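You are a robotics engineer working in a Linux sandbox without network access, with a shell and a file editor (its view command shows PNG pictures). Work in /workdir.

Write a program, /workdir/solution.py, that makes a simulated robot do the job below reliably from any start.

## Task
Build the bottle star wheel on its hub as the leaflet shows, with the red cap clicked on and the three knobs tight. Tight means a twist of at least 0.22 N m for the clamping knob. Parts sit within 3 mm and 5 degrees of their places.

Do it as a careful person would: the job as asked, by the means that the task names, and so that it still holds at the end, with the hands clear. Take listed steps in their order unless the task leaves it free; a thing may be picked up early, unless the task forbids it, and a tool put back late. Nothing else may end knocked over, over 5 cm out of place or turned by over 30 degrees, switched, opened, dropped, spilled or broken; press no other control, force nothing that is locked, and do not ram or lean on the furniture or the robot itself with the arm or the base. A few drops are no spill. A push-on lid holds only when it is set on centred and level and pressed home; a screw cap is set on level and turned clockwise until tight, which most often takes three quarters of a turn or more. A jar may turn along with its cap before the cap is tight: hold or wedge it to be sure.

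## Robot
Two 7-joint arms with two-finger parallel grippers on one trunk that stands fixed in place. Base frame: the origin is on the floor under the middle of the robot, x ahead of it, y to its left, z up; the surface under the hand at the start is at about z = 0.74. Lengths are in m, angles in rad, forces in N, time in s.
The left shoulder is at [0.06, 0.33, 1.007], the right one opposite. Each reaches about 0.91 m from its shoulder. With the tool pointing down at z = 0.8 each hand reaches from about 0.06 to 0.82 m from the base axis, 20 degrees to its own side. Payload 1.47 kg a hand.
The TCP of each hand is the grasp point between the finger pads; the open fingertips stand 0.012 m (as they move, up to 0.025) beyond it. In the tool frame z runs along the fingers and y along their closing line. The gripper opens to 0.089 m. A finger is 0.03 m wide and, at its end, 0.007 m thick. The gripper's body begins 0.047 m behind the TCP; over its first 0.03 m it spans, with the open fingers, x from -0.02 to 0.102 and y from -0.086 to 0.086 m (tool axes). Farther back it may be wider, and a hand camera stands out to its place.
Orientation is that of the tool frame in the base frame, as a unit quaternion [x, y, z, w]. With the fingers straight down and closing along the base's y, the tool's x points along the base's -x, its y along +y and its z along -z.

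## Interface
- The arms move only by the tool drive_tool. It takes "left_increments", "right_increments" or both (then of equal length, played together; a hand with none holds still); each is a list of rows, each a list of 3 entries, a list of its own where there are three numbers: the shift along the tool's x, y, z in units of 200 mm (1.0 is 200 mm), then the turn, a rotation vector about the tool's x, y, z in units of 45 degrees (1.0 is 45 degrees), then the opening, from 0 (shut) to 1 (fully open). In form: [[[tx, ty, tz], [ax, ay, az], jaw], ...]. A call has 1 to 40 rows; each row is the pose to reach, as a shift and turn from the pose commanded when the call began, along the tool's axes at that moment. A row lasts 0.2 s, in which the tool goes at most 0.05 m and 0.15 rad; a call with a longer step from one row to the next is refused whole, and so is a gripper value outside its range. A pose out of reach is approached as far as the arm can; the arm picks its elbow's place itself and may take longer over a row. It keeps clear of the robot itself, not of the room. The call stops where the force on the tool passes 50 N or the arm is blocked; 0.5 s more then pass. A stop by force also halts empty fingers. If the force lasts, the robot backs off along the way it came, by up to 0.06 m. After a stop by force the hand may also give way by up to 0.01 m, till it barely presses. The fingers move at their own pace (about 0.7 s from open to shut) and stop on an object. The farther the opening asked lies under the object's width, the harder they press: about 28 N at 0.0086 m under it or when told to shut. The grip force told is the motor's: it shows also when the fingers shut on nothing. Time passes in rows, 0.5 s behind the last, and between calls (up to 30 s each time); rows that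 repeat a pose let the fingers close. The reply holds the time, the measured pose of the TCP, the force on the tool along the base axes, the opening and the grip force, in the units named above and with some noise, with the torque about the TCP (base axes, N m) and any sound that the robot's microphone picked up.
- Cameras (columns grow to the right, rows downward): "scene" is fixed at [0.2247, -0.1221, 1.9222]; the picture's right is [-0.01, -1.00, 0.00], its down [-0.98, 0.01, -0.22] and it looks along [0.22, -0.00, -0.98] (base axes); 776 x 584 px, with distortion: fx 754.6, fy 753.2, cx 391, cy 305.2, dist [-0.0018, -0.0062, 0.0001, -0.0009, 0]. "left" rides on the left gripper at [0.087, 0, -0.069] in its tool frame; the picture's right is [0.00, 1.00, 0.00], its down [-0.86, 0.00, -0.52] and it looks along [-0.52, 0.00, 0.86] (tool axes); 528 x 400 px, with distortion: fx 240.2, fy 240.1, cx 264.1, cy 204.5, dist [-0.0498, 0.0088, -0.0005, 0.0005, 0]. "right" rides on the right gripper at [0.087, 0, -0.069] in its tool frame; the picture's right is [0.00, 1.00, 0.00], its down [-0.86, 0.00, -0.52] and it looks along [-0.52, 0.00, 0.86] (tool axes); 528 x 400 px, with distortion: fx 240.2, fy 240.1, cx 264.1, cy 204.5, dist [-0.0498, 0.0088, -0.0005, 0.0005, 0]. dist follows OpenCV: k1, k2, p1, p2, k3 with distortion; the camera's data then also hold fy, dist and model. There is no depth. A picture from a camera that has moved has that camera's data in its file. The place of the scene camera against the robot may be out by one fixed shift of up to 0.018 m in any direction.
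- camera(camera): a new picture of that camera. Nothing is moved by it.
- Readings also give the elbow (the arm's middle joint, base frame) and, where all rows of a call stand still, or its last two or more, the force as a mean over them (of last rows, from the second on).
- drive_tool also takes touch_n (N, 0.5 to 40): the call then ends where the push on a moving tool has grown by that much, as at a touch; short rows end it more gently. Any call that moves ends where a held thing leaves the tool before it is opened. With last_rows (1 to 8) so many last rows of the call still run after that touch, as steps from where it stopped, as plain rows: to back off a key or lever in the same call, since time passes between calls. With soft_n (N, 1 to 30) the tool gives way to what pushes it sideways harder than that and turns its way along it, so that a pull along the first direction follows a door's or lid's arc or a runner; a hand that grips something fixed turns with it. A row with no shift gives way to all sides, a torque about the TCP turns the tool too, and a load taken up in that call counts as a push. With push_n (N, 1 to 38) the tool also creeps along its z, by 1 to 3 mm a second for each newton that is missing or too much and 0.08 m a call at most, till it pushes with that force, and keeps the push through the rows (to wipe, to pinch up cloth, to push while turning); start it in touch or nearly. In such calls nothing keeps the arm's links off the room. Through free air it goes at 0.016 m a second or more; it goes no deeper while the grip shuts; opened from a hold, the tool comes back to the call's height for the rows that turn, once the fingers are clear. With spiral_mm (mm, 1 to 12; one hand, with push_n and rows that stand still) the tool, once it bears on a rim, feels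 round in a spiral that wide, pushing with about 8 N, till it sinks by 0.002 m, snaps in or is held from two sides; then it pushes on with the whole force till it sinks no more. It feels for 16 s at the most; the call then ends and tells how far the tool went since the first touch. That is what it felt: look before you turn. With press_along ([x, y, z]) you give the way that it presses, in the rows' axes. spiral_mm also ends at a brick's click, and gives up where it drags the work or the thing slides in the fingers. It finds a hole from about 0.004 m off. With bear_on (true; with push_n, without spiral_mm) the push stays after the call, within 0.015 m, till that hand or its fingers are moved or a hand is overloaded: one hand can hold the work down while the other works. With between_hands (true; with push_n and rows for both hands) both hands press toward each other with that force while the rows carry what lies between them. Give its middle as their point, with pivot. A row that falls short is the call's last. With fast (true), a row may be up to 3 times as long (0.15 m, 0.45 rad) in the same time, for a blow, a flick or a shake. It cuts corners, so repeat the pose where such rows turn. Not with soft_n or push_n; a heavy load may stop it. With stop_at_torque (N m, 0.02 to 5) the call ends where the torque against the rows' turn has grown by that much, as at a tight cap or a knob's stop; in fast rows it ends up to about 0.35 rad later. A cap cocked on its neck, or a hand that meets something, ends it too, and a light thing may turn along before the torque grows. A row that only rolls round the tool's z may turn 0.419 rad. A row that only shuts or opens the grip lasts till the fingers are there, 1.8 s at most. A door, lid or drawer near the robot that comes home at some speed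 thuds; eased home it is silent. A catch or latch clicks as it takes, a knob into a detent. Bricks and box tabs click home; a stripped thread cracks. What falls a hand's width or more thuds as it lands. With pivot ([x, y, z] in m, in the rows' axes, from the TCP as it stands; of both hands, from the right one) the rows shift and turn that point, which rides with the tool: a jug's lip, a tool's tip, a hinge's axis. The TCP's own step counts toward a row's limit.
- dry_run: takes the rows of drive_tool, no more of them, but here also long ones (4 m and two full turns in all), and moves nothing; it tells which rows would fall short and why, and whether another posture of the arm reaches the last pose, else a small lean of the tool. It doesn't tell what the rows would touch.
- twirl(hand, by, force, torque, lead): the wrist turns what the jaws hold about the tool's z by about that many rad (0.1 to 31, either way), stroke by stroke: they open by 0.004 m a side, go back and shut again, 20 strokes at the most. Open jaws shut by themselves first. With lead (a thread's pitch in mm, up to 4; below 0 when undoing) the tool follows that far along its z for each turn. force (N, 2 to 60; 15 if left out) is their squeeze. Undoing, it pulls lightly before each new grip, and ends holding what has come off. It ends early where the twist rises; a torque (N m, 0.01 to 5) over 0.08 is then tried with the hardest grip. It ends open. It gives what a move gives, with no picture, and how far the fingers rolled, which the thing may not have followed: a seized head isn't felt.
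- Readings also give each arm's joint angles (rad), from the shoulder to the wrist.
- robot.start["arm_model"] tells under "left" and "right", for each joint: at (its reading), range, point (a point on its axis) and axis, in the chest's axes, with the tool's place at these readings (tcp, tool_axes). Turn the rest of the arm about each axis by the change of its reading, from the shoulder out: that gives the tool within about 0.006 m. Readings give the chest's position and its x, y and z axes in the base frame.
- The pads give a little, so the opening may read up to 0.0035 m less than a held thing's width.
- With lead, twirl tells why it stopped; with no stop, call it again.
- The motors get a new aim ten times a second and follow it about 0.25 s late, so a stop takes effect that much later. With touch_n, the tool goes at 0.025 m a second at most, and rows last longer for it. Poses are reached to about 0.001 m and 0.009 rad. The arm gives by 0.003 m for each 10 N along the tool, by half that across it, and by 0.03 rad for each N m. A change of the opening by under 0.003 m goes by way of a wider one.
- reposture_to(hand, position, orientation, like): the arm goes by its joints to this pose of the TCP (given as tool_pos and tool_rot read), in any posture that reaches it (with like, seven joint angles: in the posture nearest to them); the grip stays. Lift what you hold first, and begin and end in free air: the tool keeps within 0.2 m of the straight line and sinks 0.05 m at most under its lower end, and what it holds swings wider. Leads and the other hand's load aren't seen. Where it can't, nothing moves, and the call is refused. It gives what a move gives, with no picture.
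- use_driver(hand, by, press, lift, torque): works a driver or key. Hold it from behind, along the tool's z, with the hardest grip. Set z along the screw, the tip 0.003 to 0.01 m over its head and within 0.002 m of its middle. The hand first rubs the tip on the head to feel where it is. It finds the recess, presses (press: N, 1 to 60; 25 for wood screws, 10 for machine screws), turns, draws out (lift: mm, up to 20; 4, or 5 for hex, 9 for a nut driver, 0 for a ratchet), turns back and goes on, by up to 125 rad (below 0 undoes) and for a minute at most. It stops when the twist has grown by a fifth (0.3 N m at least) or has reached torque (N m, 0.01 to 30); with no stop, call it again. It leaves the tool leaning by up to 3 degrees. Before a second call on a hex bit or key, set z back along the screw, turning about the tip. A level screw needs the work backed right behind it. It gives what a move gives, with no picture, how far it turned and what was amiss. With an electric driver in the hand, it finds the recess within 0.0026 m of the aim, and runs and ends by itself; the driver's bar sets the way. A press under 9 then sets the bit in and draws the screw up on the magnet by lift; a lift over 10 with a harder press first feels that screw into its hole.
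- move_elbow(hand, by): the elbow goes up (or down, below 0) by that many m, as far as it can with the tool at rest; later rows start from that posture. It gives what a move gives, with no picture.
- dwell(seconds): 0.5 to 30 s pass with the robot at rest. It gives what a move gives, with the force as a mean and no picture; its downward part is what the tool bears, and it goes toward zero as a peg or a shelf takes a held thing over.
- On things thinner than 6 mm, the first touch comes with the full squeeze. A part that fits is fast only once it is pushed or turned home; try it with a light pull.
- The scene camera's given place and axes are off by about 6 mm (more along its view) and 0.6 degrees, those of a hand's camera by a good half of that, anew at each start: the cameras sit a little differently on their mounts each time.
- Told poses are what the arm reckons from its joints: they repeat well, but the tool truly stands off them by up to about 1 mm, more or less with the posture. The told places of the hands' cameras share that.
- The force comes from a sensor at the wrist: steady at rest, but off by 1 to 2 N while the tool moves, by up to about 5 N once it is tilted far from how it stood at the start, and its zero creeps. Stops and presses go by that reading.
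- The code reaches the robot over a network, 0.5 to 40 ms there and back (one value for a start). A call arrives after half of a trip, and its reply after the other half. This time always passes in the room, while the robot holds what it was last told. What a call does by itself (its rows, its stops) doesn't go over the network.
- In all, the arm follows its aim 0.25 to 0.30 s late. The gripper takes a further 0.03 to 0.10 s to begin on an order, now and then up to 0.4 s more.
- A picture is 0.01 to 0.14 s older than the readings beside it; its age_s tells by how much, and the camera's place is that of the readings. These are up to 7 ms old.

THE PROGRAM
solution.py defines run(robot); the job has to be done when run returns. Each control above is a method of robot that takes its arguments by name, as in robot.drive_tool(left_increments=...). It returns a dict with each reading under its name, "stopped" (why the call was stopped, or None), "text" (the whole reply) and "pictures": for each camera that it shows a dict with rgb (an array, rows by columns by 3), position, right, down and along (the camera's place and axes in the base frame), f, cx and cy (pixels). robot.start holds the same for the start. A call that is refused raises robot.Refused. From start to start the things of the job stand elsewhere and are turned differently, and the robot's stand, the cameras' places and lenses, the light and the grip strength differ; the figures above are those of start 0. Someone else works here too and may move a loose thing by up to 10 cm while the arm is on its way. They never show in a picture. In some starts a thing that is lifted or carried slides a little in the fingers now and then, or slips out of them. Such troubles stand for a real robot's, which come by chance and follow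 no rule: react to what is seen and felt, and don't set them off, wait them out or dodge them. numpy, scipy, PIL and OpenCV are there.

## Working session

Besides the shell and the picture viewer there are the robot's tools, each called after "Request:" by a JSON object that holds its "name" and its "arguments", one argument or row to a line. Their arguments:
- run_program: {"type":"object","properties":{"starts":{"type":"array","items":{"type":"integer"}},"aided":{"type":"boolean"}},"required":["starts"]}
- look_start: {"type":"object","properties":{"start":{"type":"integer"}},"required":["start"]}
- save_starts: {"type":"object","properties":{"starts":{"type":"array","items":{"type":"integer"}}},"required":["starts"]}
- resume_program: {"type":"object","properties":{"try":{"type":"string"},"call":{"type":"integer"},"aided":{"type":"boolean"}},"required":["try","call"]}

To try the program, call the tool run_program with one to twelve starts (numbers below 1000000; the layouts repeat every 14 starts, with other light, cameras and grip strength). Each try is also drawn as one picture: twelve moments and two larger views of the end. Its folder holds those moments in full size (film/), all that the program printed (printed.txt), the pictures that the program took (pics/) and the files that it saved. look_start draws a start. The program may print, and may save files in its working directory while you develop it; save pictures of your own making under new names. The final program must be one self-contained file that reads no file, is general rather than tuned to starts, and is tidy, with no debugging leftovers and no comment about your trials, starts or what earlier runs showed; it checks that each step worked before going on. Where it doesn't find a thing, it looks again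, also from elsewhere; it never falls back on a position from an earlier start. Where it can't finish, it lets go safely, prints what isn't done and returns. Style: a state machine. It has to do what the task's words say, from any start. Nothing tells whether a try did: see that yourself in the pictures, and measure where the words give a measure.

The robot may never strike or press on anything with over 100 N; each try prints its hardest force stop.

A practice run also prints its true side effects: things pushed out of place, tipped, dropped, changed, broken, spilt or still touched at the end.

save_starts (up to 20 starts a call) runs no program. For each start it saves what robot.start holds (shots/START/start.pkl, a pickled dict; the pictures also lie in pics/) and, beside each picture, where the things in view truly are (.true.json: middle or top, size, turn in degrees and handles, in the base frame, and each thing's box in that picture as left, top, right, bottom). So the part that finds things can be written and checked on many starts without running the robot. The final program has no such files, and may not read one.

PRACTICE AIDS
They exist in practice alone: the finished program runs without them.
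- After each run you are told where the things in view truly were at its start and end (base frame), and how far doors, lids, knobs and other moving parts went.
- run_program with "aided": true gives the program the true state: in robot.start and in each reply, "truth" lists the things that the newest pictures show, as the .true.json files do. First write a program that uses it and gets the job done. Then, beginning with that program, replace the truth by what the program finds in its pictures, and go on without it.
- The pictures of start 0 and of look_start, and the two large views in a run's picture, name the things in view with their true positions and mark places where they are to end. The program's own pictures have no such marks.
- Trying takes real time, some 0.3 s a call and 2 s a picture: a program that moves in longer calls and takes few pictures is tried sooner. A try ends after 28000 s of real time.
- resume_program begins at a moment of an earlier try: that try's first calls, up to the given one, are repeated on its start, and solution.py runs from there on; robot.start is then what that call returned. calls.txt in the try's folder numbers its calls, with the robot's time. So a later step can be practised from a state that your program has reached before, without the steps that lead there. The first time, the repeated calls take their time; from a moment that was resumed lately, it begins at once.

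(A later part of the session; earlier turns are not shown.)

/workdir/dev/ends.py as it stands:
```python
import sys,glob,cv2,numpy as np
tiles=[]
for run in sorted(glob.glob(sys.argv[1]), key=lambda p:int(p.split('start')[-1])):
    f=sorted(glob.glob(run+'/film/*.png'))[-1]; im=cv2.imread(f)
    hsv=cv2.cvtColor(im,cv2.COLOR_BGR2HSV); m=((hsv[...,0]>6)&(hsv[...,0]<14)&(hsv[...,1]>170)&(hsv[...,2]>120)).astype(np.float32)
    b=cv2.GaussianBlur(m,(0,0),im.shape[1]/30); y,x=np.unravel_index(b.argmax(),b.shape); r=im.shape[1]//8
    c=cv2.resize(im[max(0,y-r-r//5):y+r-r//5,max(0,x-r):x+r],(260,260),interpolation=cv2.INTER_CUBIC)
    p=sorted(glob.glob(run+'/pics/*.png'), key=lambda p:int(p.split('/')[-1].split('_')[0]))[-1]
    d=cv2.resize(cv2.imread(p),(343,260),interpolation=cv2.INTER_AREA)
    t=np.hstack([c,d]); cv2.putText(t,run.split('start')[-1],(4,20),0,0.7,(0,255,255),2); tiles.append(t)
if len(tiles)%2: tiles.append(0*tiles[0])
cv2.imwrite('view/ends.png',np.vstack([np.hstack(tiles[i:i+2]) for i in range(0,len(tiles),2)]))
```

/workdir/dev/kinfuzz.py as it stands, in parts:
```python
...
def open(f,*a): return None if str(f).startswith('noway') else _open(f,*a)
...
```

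View /workdir/view/ends.png

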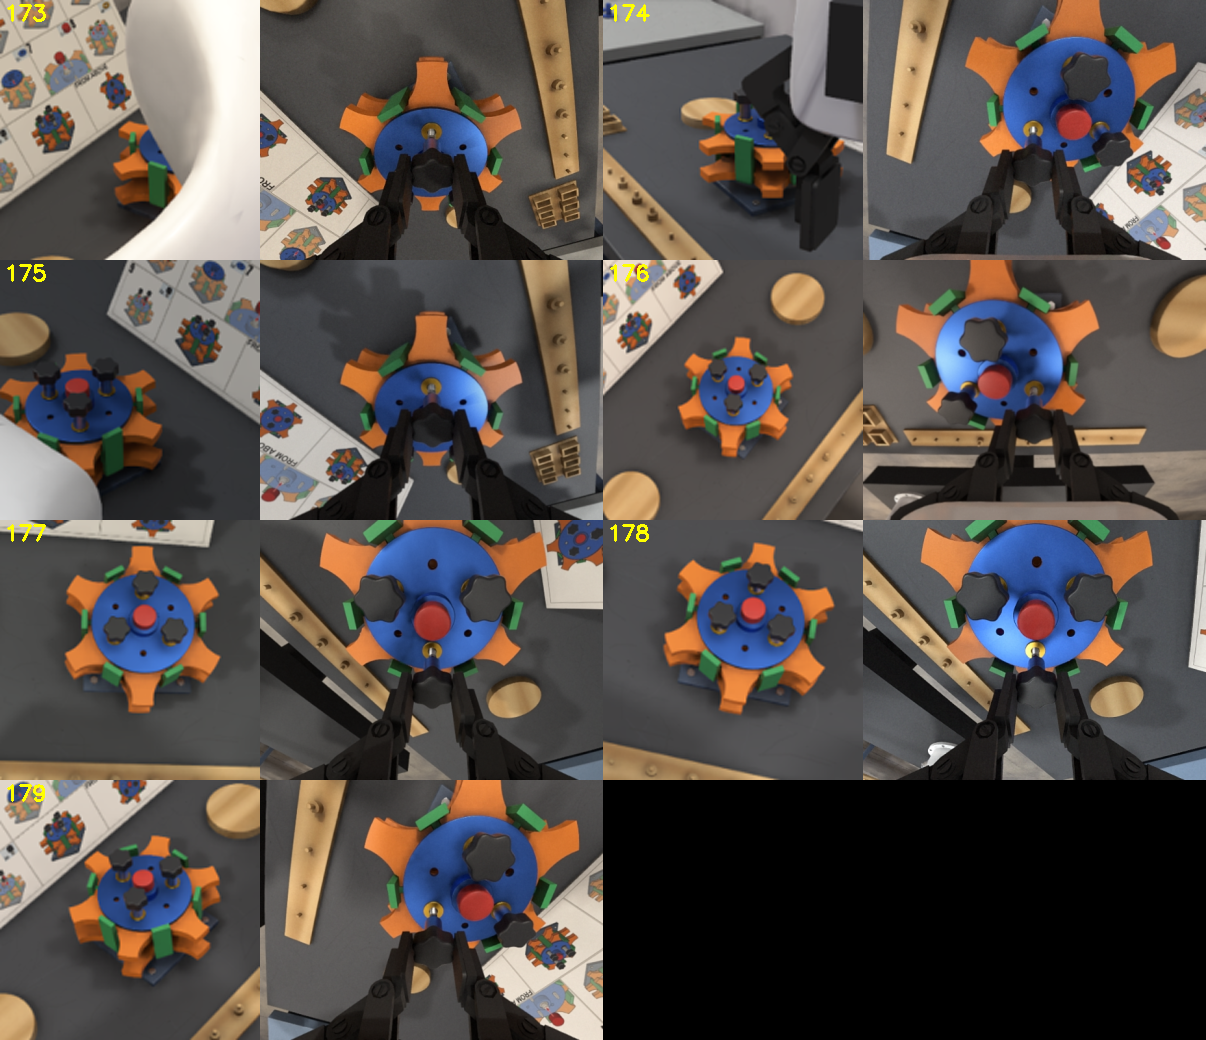

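View /workdir/runs/050_start173/film.png

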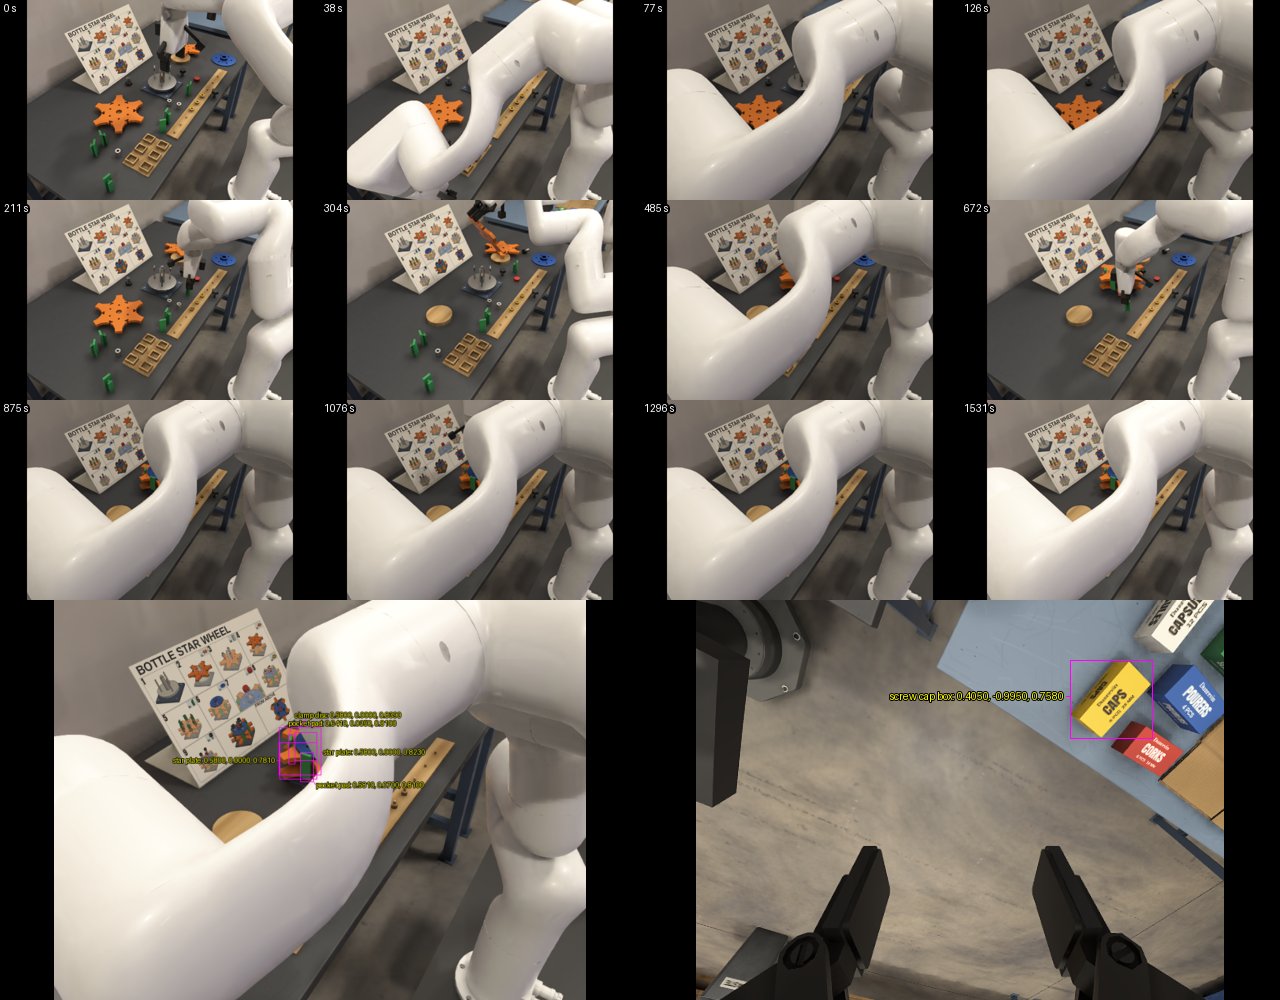

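Request:
{"name": "run_program", "arguments": {
  "starts": [180,181,182,183,184,185,186]
}}

```text
start 180: the program ran to its end; ended at 1670 s after 739 calls; force stops 0; side effects: none; picture: runs/051_start180/film.png
truly, at the start (base frame, m): star plate middle [0.675, 0.12, 0.764], turned -82.0 degrees; star plate middle [0.68, -0.531, 0.757], turned 143.0 degrees; pocket pad middle [0.728, 0.273, 0.775], turned -11.0 degrees; pocket pad middle [0.512, -0.07, 0.775], turned 75.0 degrees; pocket pad middle [0.502, -0.131, 0.775], turned 149.0 degrees; pocket pad middle [0.424, 0.333, 0.775], turned -62.0 degrees; pocket pad middle [0.499, 0.002, 0.775], turned -160.0 degrees; pocket pad middle [0.758, -0.093, 0.775], turned 68.0 degrees; spacer middle [0.663, 0.276, 0.755], turned 90.0 degrees; brass washer middle [0.43, -0.067, 0.759], turned -90.0 degrees; spacer middle [0.477, -0.023, 0.749], turned -87.0 degrees; brass washer middle [0.43, -0.12, 0.759], turned -90.0 degrees; spacer middle [0.655, 0.33, 0.755], turned 45.0 degrees; brass washer middle [0.43, -0.173, 0.759], turned -90.0 degrees; clamp disc middle [0.49, -0.584, 0.75], turned 71.0 degrees; clamping knob middle [0.506, 0.096, 0.76], turned -96.0 degrees
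truly, at the end (base frame, m): star plate middle [0.63, -0.15, 0.781], turned -150.0 degrees; star plate middle [0.63, -0.15, 0.823], turned 150.0 degrees; pocket pad middle [0.691, -0.115, 0.81], turned 30.0 degrees; pocket pad middle [0.569, -0.115, 0.81], turned 150.0 degrees; pocket pad middle [0.691, -0.184, 0.81], turned -30.0 degrees; pocket pad middle [0.57, -0.185, 0.81], turned -150.0 degrees; pocket pad middle [0.63, -0.08, 0.81], turned 90.0 degrees; brass washer middle [0.609, -0.186, 0.836], turned -123.0 degrees; brass washer middle [0.609, -0.113, 0.836], turned -118.0 degrees; brass washer middle [0.672, -0.15, 0.836], turned -92.0 degrees; clamp disc middle [0.63, -0.15, 0.839], turned 90.0 degrees; clamping knob middle [0.609, -0.113, 0.858], turned -153.0 degrees; clamping knob middle [0.609, -0.186, 0.858], turned -34.0 degrees; clamping knob middle [0.672, -0.15, 0.858], turned 152.0 degrees; shaft cap middle [0.63, -0.15, 0.858], turned -88.0 degrees
Setback: the spacer is not where it was.
The star wheel is built.

start 181: the program ran to its end; ended at 1595 s after 684 calls; force stops 0; side effects: none; picture: runs/051_start181/film.png
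truly, at the start (base frame, m): star plate middle [0.625, 0.07, 0.764], turned -82.0 degrees; star plate middle [0.536, -0.608, 0.75], turned -148.0 degrees; pocket pad middle [0.391, 0.329, 0.775], turned 66.0 degrees; pocket pad middle [0.458, -0.02, 0.775], turned 26.0 degrees; pocket pad middle [0.598, 0.231, 0.775], turned 10.0 degrees; pocket pad middle [0.468, 0.043, 0.775], turned 43.0 degrees; pocket pad middle [0.324, 0.14, 0.75], turned -21.0 degrees; pocket pad middle [0.523, 0.364, 0.775], turned -41.0 degrees; spacer middle [0.414, 0.129, 0.759], turned -97.0 degrees; brass washer middle [0.38, -0.117, 0.759], turned -90.0 degrees; spacer middle [0.685, -0.221, 0.755], turned -114.0 degrees; brass washer middle [0.38, -0.17, 0.759], turned -90.0 degrees; spacer middle [0.61, -0.322, 0.755], turned 42.0 degrees; brass washer middle [0.38, -0.223, 0.759], turned -90.0 degrees; clamp disc middle [0.446, -0.556, 0.75], turned -66.0 degrees; clamping knob middle [0.537, -0.378, 0.76], turned 14.0 degrees
truly, at the end (base frame, m): star plate middle [0.58, -0.2, 0.781], turned -90.0 degrees; star plate middle [0.58, -0.2, 0.823], turned -90.0 degrees; pocket pad middle [0.58, -0.27, 0.81], turned -90.0 degrees; pocket pad middle [0.64, -0.165, 0.81], turned 30.0 degrees; pocket pad middle [0.519, -0.165, 0.81], turned 150.0 degrees; pocket pad middle [0.58, -0.13, 0.81], turned 90.0 degrees; pocket pad middle [0.519, -0.235, 0.81], turned -150.0 degrees; pocket pad middle [0.64, -0.235, 0.81], turned -30.0 degrees; brass washer middle [0.559, -0.237, 0.836], turned -98.0 degrees; brass washer middle [0.622, -0.199, 0.836], turned -100.0 degrees; clamp disc middle [0.58, -0.2, 0.839], turned -90.0 degrees; clamping knob middle [0.559, -0.236, 0.858],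 turned -34.0 degrees; clamping knob middle [0.622, -0.2, 0.858], turned -28.0 degrees; clamping knob middle [0.559, -0.163, 0.858], turned 28.0 degrees; shaft cap middle [0.58, -0.2, 0.858], turned -130.0 degrees
The star wheel is built.

start 182: the program ran to its end; ended at 1625 s after 735 calls; force stops 0; side effects: none; picture: runs/051_start182/film.png
truly, at the start (base frame, m): star plate middle [0.575, 0.12, 0.764], turned -82.0 degrees; star plate middle [0.563, -0.515, 0.759], turned 3.0 degrees; pocket pad middle [0.294, 0.261, 0.775], turned 25.0 degrees; pocket pad middle [0.412, 0.122, 0.775], turned 61.0 degrees; pocket pad middle [0.662, -0.117, 0.775], turned -179.0 degrees; pocket pad middle [0.379, 0.334, 0.775], turned -129.0 degrees; pocket pad middle [0.534, 0.349, 0.775], turned 40.0 degrees; pocket pad middle [0.338, 0.136, 0.764], turned -10.0 degrees; spacer middle [0.412, -0.121, 0.755], turned 177.0 degrees; brass washer middle [0.33, -0.067, 0.759], turned -90.0 degrees; spacer middle [0.433, -0.279, 0.755], turned 146.0 degrees; brass washer middle [0.33, -0.12, 0.759], turned -90.0 degrees; spacer middle [0.42, -0.042, 0.755], turned -51.0 degrees; brass washer middle [0.33, -0.173, 0.759], turned -90.0 degrees; clamp disc middle [0.407, -0.549, 0.75], turned -76.0 degrees; clamping knob middle [0.638, -0.048, 0.76], turned -178.0 degrees
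truly, at the end (base frame, m): star plate middle [0.53, -0.151, 0.781], turned -90.0 degrees; star plate middle [0.53, -0.15, 0.823], turned -90.0 degrees; pocket pad middle [0.469, -0.116, 0.81], turned 150.0 degrees; pocket pad middle [0.53, -0.08, 0.81], turned 90.0 degrees; pocket pad middle [0.59, -0.115, 0.81], turned 30.0 degrees; pocket pad middle [0.59, -0.185, 0.81], turned -30.0 degrees; pocket pad middle [0.469, -0.185, 0.81], turned -150.0 degrees; pocket pad middle [0.53, -0.221, 0.81], turned -90.0 degrees; spacer middle [0.509, -0.187, 0.802], turned -176.0 degrees; brass washer middle [0.51, -0.186, 0.836], turned -97.0 degrees; spacer middle [0.509, -0.114, 0.802], turned 134.0 degrees; brass washer middle [0.509, -0.114, 0.836], turned -94.0 degrees; brass washer middle [0.572, -0.15, 0.836], turned -93.0 degrees; clamp disc middle [0.53, -0.15, 0.839], turned -90.0 degrees; clamping knob middle [0.572, -0.15, 0.858], turned 149.0 degrees; clamping knob middle [0.509, -0.114, 0.858], turned 146.0 degrees
The star wheel is built.

start 183: the program ran to its end; ended at 1563 s after 677 calls; force stops 0; side effects: none; picture: runs/051_start183/film.png
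truly, at the start (base frame, m): star plate middle [0.575, 0.02, 0.764], turned -82.0 degrees; star plate middle [0.542, -0.529, 0.764], turned -46.0 degrees; pocket pad middle [0.498, 0.167, 0.775], turned -73.0 degrees; pocket pad middle [0.289, 0.141, 0.775], turned -51.0 degrees; pocket pad middle [0.506, 0.237, 0.775], turned 55.0 degrees; pocket pad middle [0.427, 0.24, 0.775], turned 1.0 degrees; pocket pad middle [0.382, 0.011, 0.75], turned 3.0 degrees; pocket pad middle [0.372, 0.329, 0.775], turned -5.0 degrees; spacer middle [0.419, -0.097, 0.755], turned 15.0 degrees; brass washer middle [0.33, -0.167, 0.759], turned -90.0 degrees; spacer middle [0.383, 0.091, 0.759], turned -2.0 degrees; brass washer middle [0.33, -0.22, 0.759], turned -90.0 degrees; spacer middle [0.544, -0.142, 0.755], turned 161.0 degrees; brass washer middle [0.33, -0.273, 0.759], turned -90.0 degrees; clamp disc middle [0.473, -0.637, 0.75], turned -120.0 degrees; clamping knob middle [0.408, -0.182, 0.76], turned -34.0 degrees
truly, at the end (base frame, m): star plate middle [0.53, -0.25, 0.781], turned -90.0 degrees; star plate middle [0.53, -0.25, 0.823], turned -30.0 degrees; pocket pad middle [0.591, -0.215, 0.81], turned 30.0 degrees; pocket pad middle [0.531, -0.18, 0.81], turned 89.0 degrees; pocket pad middle [0.531, -0.32, 0.81], turned -89.0 degrees; pocket pad middle [0.47, -0.216, 0.81], turned 150.0 degrees; pocket pad middle [0.469, -0.285, 0.81], turned -150.0 degrees; pocket pad middle [0.591, -0.285, 0.81], turned -29.0 degrees; brass washer middle [0.509, -0.287, 0.836], turned -99.0 degrees; brass washer middle [0.509, -0.214, 0.836], turned -94.0 degrees; brass washer middle [0.572, -0.25, 0.836], turned -112.0 degrees; clamp disc middle [0.53, -0.25, 0.839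], turned -90.0 degrees; clamping knob middle [0.572, -0.25, 0.858], turned -90.0 degrees; clamping knob middle [0.509, -0.214, 0.858], turned -152.0 degrees; clamping knob middle [0.509, -0.286, 0.858], turned 145.0 degrees; shaft cap middle [0.53, -0.25, 0.858], turned -163.0 degrees
Setback: the spacer is not where it was.
The star wheel is built.

start 184: the program ran to its end; ended at 1571 s after 665 calls; force stops 0; side effects: none; picture: runs/051_start184/film.png
truly, at the start (base frame, m): star plate middle [0.575, 0.22, 0.764], turned -82.0 degrees; star plate middle [0.577, -0.254, 0.762], turned 175.0 degrees; pocket pad middle [0.519, 0.428, 0.775], turned -29.0 degrees; pocket pad middle [0.394, 0.126, 0.775], turned -5.0 degrees; pocket pad middle [0.521, 0.042, 0.775], turned 18.0 degrees; pocket pad middle [0.465, 0.286, 0.751], turned 52.0 degrees; pocket pad middle [0.421, 0.457, 0.775], turned 107.0 degrees; pocket pad middle [0.415, 0.082, 0.775], turned -113.0 degrees; spacer middle [0.385, 0.203, 0.755], turned 87.0 degrees; brass washer middle [0.33, 0.033, 0.759], turned -90.0 degrees; spacer middle [0.295, 0.155, 0.755], turned -125.0 degrees; brass washer middle [0.33, -0.02, 0.759], turned -90.0 degrees; spacer middle [0.415, -0.265, 0.755], turned 146.0 degrees; brass washer middle [0.33, -0.073, 0.759], turned -90.0 degrees; clamp disc middle [0.517, -0.571, 0.75], turned -28.0 degrees; clamping knob middle [0.406, -0.051, 0.76], turned -68.0 degrees
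truly, at the end (base frame, m): star plate middle [0.53, -0.05, 0.823], turned -90.0 degrees; star plate middle [0.53, -0.051, 0.781], turned -150.0 degrees; pocket pad middle [0.469, -0.086, 0.81], turned -150.0 degrees; pocket pad middle [0.469, -0.016, 0.81], turned 150.0 degrees; pocket pad middle [0.529, 0.02, 0.81], turned 90.0 degrees; pocket pad middle [0.59, -0.086, 0.81], turned -30.0 degrees; pocket pad middle [0.53, -0.12, 0.81], turned -90.0 degrees; pocket pad middle [0.59, -0.016, 0.81], turned 30.0 degrees; brass washer middle [0.509, -0.086, 0.836], turned -53.0 degrees; brass washer middle [0.509, -0.014, 0.836], turned -94.0 degrees; brass washer middle [0.572, -0.05, 0.836], turned -123.0 degrees; clamp disc middle [0.53, -0.05, 0.839], turned -30.0 degrees; clamping knob middle [0.509, -0.014, 0.858], turned -94.0 degrees; clamping knob middle [0.572, -0.05, 0.858], turned 28.0 degrees; clamping knob middle [0.509, -0.086, 0.858], turned -156.0 degrees; shaft cap middle [0.53, -0.05, 0.858], turned 119.0 degrees
Setback: the knob is not where it was.
The star wheel is built.

start 185: the program ran to its end; ended at 1528 s after 689 calls; force stops 0; side effects: none; picture: runs/051_start185/film.png
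truly, at the start (base frame, m): star plate middle [0.575, 0.12, 0.764], turned -82.0 degrees; star plate middle [0.503, -0.609, 0.75], turned 90.0 degrees; pocket pad middle [0.297, 0.277, 0.775], turned 116.0 degrees; pocket pad middle [0.378, 0.434, 0.775], turned -157.0 degrees; pocket pad middle [0.426, -0.071, 0.775], turned -72.0 degrees; pocket pad middle [0.598, 0.384, 0.775], turned -171.0 degrees; pocket pad middle [0.586, 0.281, 0.775], turned 94.0 degrees; pocket pad middle [0.435, -0.028, 0.775], turned 99.0 degrees; spacer middle [0.587, 0.325, 0.755], turned 10.0 degrees; brass washer middle [0.33, -0.067, 0.759], turned -90.0 degrees; spacer middle [0.484, -0.216, 0.765], turned 177.0 degrees; brass washer middle [0.33, -0.12, 0.759], turned -90.0 degrees; spacer middle [0.487, -0.037, 0.755], turned -102.0 degrees; brass washer middle [0.33, -0.173, 0.759], turned -90.0 degrees; clamp disc middle [0.402, -0.568, 0.75], turned -102.0 degrees; clamping knob middle [0.387, -0.377, 0.76], turned -103.0 degrees
truly, at the end (base frame, m): star plate middle [0.53, -0.15, 0.781], turned -90.0 degrees; star plate middle [0.53, -0.15, 0.823], turned 150.0 degrees; pocket pad middle [0.469, -0.115, 0.81], turned 150.0 degrees; pocket pad middle [0.591, -0.184, 0.81], turned -30.0 degrees; pocket pad middle [0.53, -0.08, 0.81], turned 90.0 degrees; pocket pad middle [0.53, -0.22, 0.81], turned -90.0 degrees; pocket pad middle [0.469, -0.185, 0.81], turned -150.0 degrees; pocket pad middle [0.591, -0.115, 0.81], turned 30.0 degrees; brass washer middle [0.509, -0.186, 0.836], turned -100.0 degrees; brass washer middle [0.509, -0.113, 0.836], turned -83.0 degrees; spacer middle [0.509, -0.114, 0.802], turned -85.0 degrees
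The star wheel is built.

start 186: the program ran to its end; ended at 1455 s after 642 calls; force stops 0; side effects: none; picture: runs/051_start186/film.png
truly, at the start (base frame, m): star plate middle [0.575, 0.12, 0.764], turned -82.0 degrees; star plate middle [0.554, -0.356, 0.762], turned 156.0 degrees; pocket pad middle [0.539, 0.294, 0.775], turned -9.0 degrees; pocket pad middle [0.276, 0.056, 0.775], turned -72.0 degrees; pocket pad middle [0.295, 0.195, 0.775], turned -23.0 degrees; pocket pad middle [0.473, 0.351, 0.775], turned 63.0 degrees; pocket pad middle [0.443, -0.033, 0.775], turned -78.0 degrees; pocket pad middle [0.391, -0.154, 0.775], turned -161.0 degrees; spacer middle [0.545, -0.034, 0.755], turned -157.0 degrees; brass washer middle [0.33, -0.067, 0.759], turned -90.0 degrees; spacer middle [0.351, 0.083, 0.763], turned -115.0 degrees; brass washer middle [0.33, -0.12, 0.759], turned -90.0 degrees; spacer middle [0.402, 0.074, 0.755], turned -63.0 degrees; brass washer middle [0.33, -0.173, 0.759], turned -90.0 degrees; clamp disc middle [0.378, -0.633, 0.75], turned -176.0 degrees; clamping knob middle [0.433, -0.09, 0.76], turned 153.0 degrees
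truly, at the end (base frame, m): star plate middle [0.53, -0.149, 0.823], turned -90.0 degrees; star plate middle [0.53, -0.149, 0.781], turned 150.0 degrees; pocket pad middle [0.469, -0.115, 0.81], turned 151.0 degrees; pocket pad middle [0.47, -0.185, 0.81], turned -149.0 degrees; pocket pad middle [0.591, -0.184, 0.81], turned -29.0 degrees; pocket pad middle [0.53, -0.079, 0.81], turned 90.0 degrees; pocket pad middle [0.591, -0.114, 0.81], turned 30.0 degrees; spacer middle [0.572, -0.149, 0.802], turned -149.0 degrees; brass washer middle [0.509, -0.186, 0.836], turned -34.0 degrees; brass washer middle [0.509, -0.114, 0.836], turned -97.0 degrees; spacer middle [0.509, -0.113, 0.802], turned -70.0 degrees; brass washer middle [0.572, -0.149, 0.836], turned -28.0 degrees; clamp disc middle [0.53, -0.15, 0.839], turned -150.0 degrees; clamping knob middle [0.509, -0.113, 0.858], turned 146.0 degrees; clamping knob middle [0.572, -0.15, 0.858], turned -31.0 degrees; clamping knob middle [0.509, -0.186, 0.858], turned 82.0 degrees
The star wheel is built.
```

```bash
cd /workdir && python3 dev/ends.py 'runs/051_start*' && python3 - <<'EOF'
import glob,cv2,numpy as np
rows=[]
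for run in ('runs/050_start173','runs/051_start185'):
    ps=sorted(glob.glob(run+'/pics/*.png'), key=lambda p:int(p.split('/')[-1].split('_')[0]))[-8:]
    t=[cv2.resize(cv2.imread(p),(330,250),interpolation=cv2.INTER_AREA) for p in ps]
    for p,x in zip(ps,t): cv2.putText(x,run[-3:]+' '+p.split('/')[-1][:-4],(4,18),0,0.55,(0,255,255),2)
    rows+= [np.hstack(t[:4]),np.hstack(t[4:])]
    print(run); print(''.join(open(run+'/calls.txt').readlines()[-16:]).replace('\n',' | '))
cv2.imwrite('view/last.png',np.vstack(rows))
EOF
```

```text
runs/050_start173
652 1464.4 s twirl | 653 1465.3 s drive_tool | 654 1466.3 s drive_tool | 655 1511.5 s twirl | 656 1512.5 s drive_tool | 657 1513.8 s drive_tool | 658 1515.0 s drive_tool | 659 1518.3 s drive_tool | 660 1519.4 s drive_tool | 661 1520.6 s drive_tool | 662 1521.3 s drive_tool | 663 1522.6 s drive_tool | 664 1523.7 s drive_tool | 665 1526.2 s drive_tool | 666 1529.1 s reposture_to | 667 1530.6 s drive_tool | 
runs/051_start185
674 1470.3 s drive_tool | 675 1471.3 s drive_tool | 676 1472.2 s drive_tool | 677 1509.1 s twirl | 678 1510.0 s drive_tool | 679 1511.4 s drive_tool | 680 1512.5 s drive_tool | 681 1515.5 s drive_tool | 682 1516.7 s drive_tool | 683 1517.8 s drive_tool | 684 1518.6 s drive_tool | 685 1519.8 s drive_tool | 686 1520.9 s drive_tool | 687 1522.4 s drive_tool | 688 1526.0 s reposture_to | 689 1527.7 s drive_tool | 
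```

View /workdir/view/ends.png

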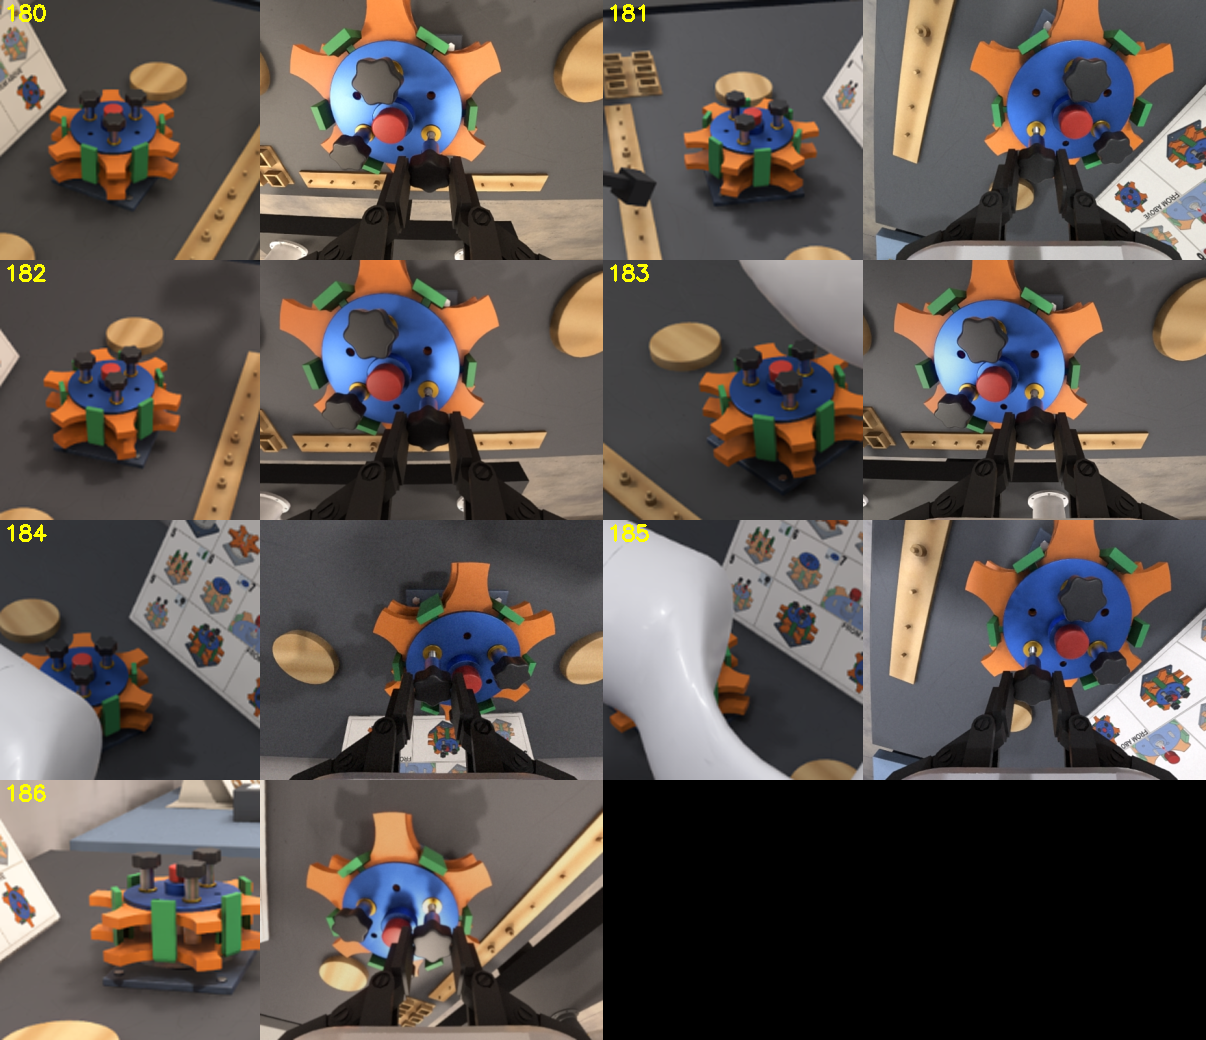

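View /workdir/view/last.png

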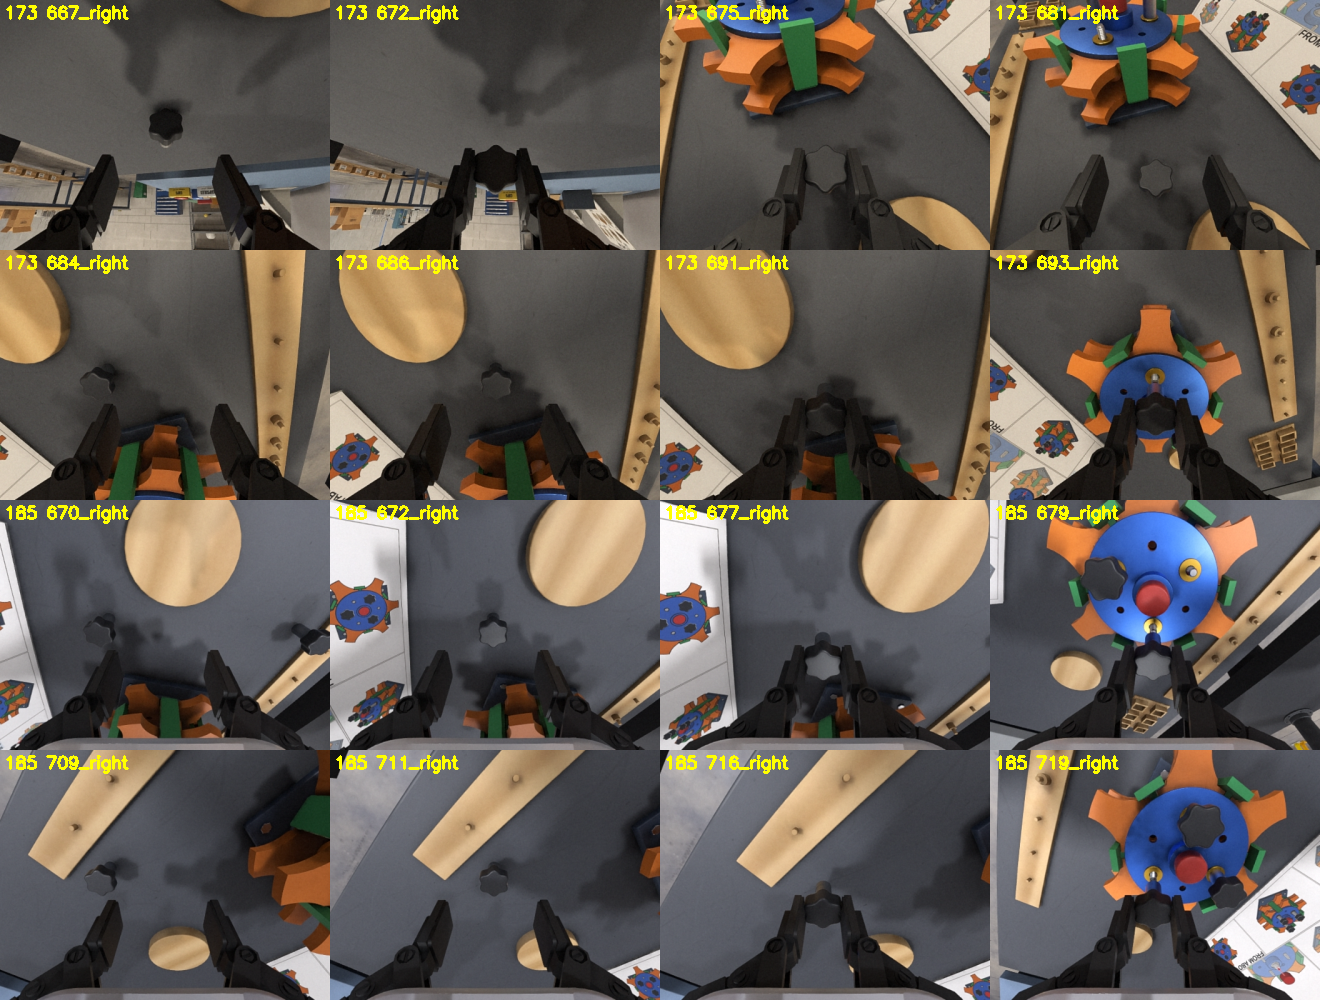

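```bash
cd /workdir && cmp solution.py dev/final_050.py && cmp solution.py runs/051_start186/solution.py && echo same; grep -cE "DEV|pickle|truth|open\(" solution.py; grep -h "Setback" runs/05[01]_start*/printed.txt | cut -c1-110 | sort | uniq -c
```

```text
same
0
      1 Setback: the knob is not where it was.
      1 Setback: the left arm did not arrive: stopped in row 10 (left hand): the held thing left the tool; the command
      1 Setback: the right arm did not arrive: stopped in row 10 (right hand): the held thing left the tool; the comma
      4 Setback: the spacer is not where it was.
      1 Setback: there is no way to fit a knob.
```

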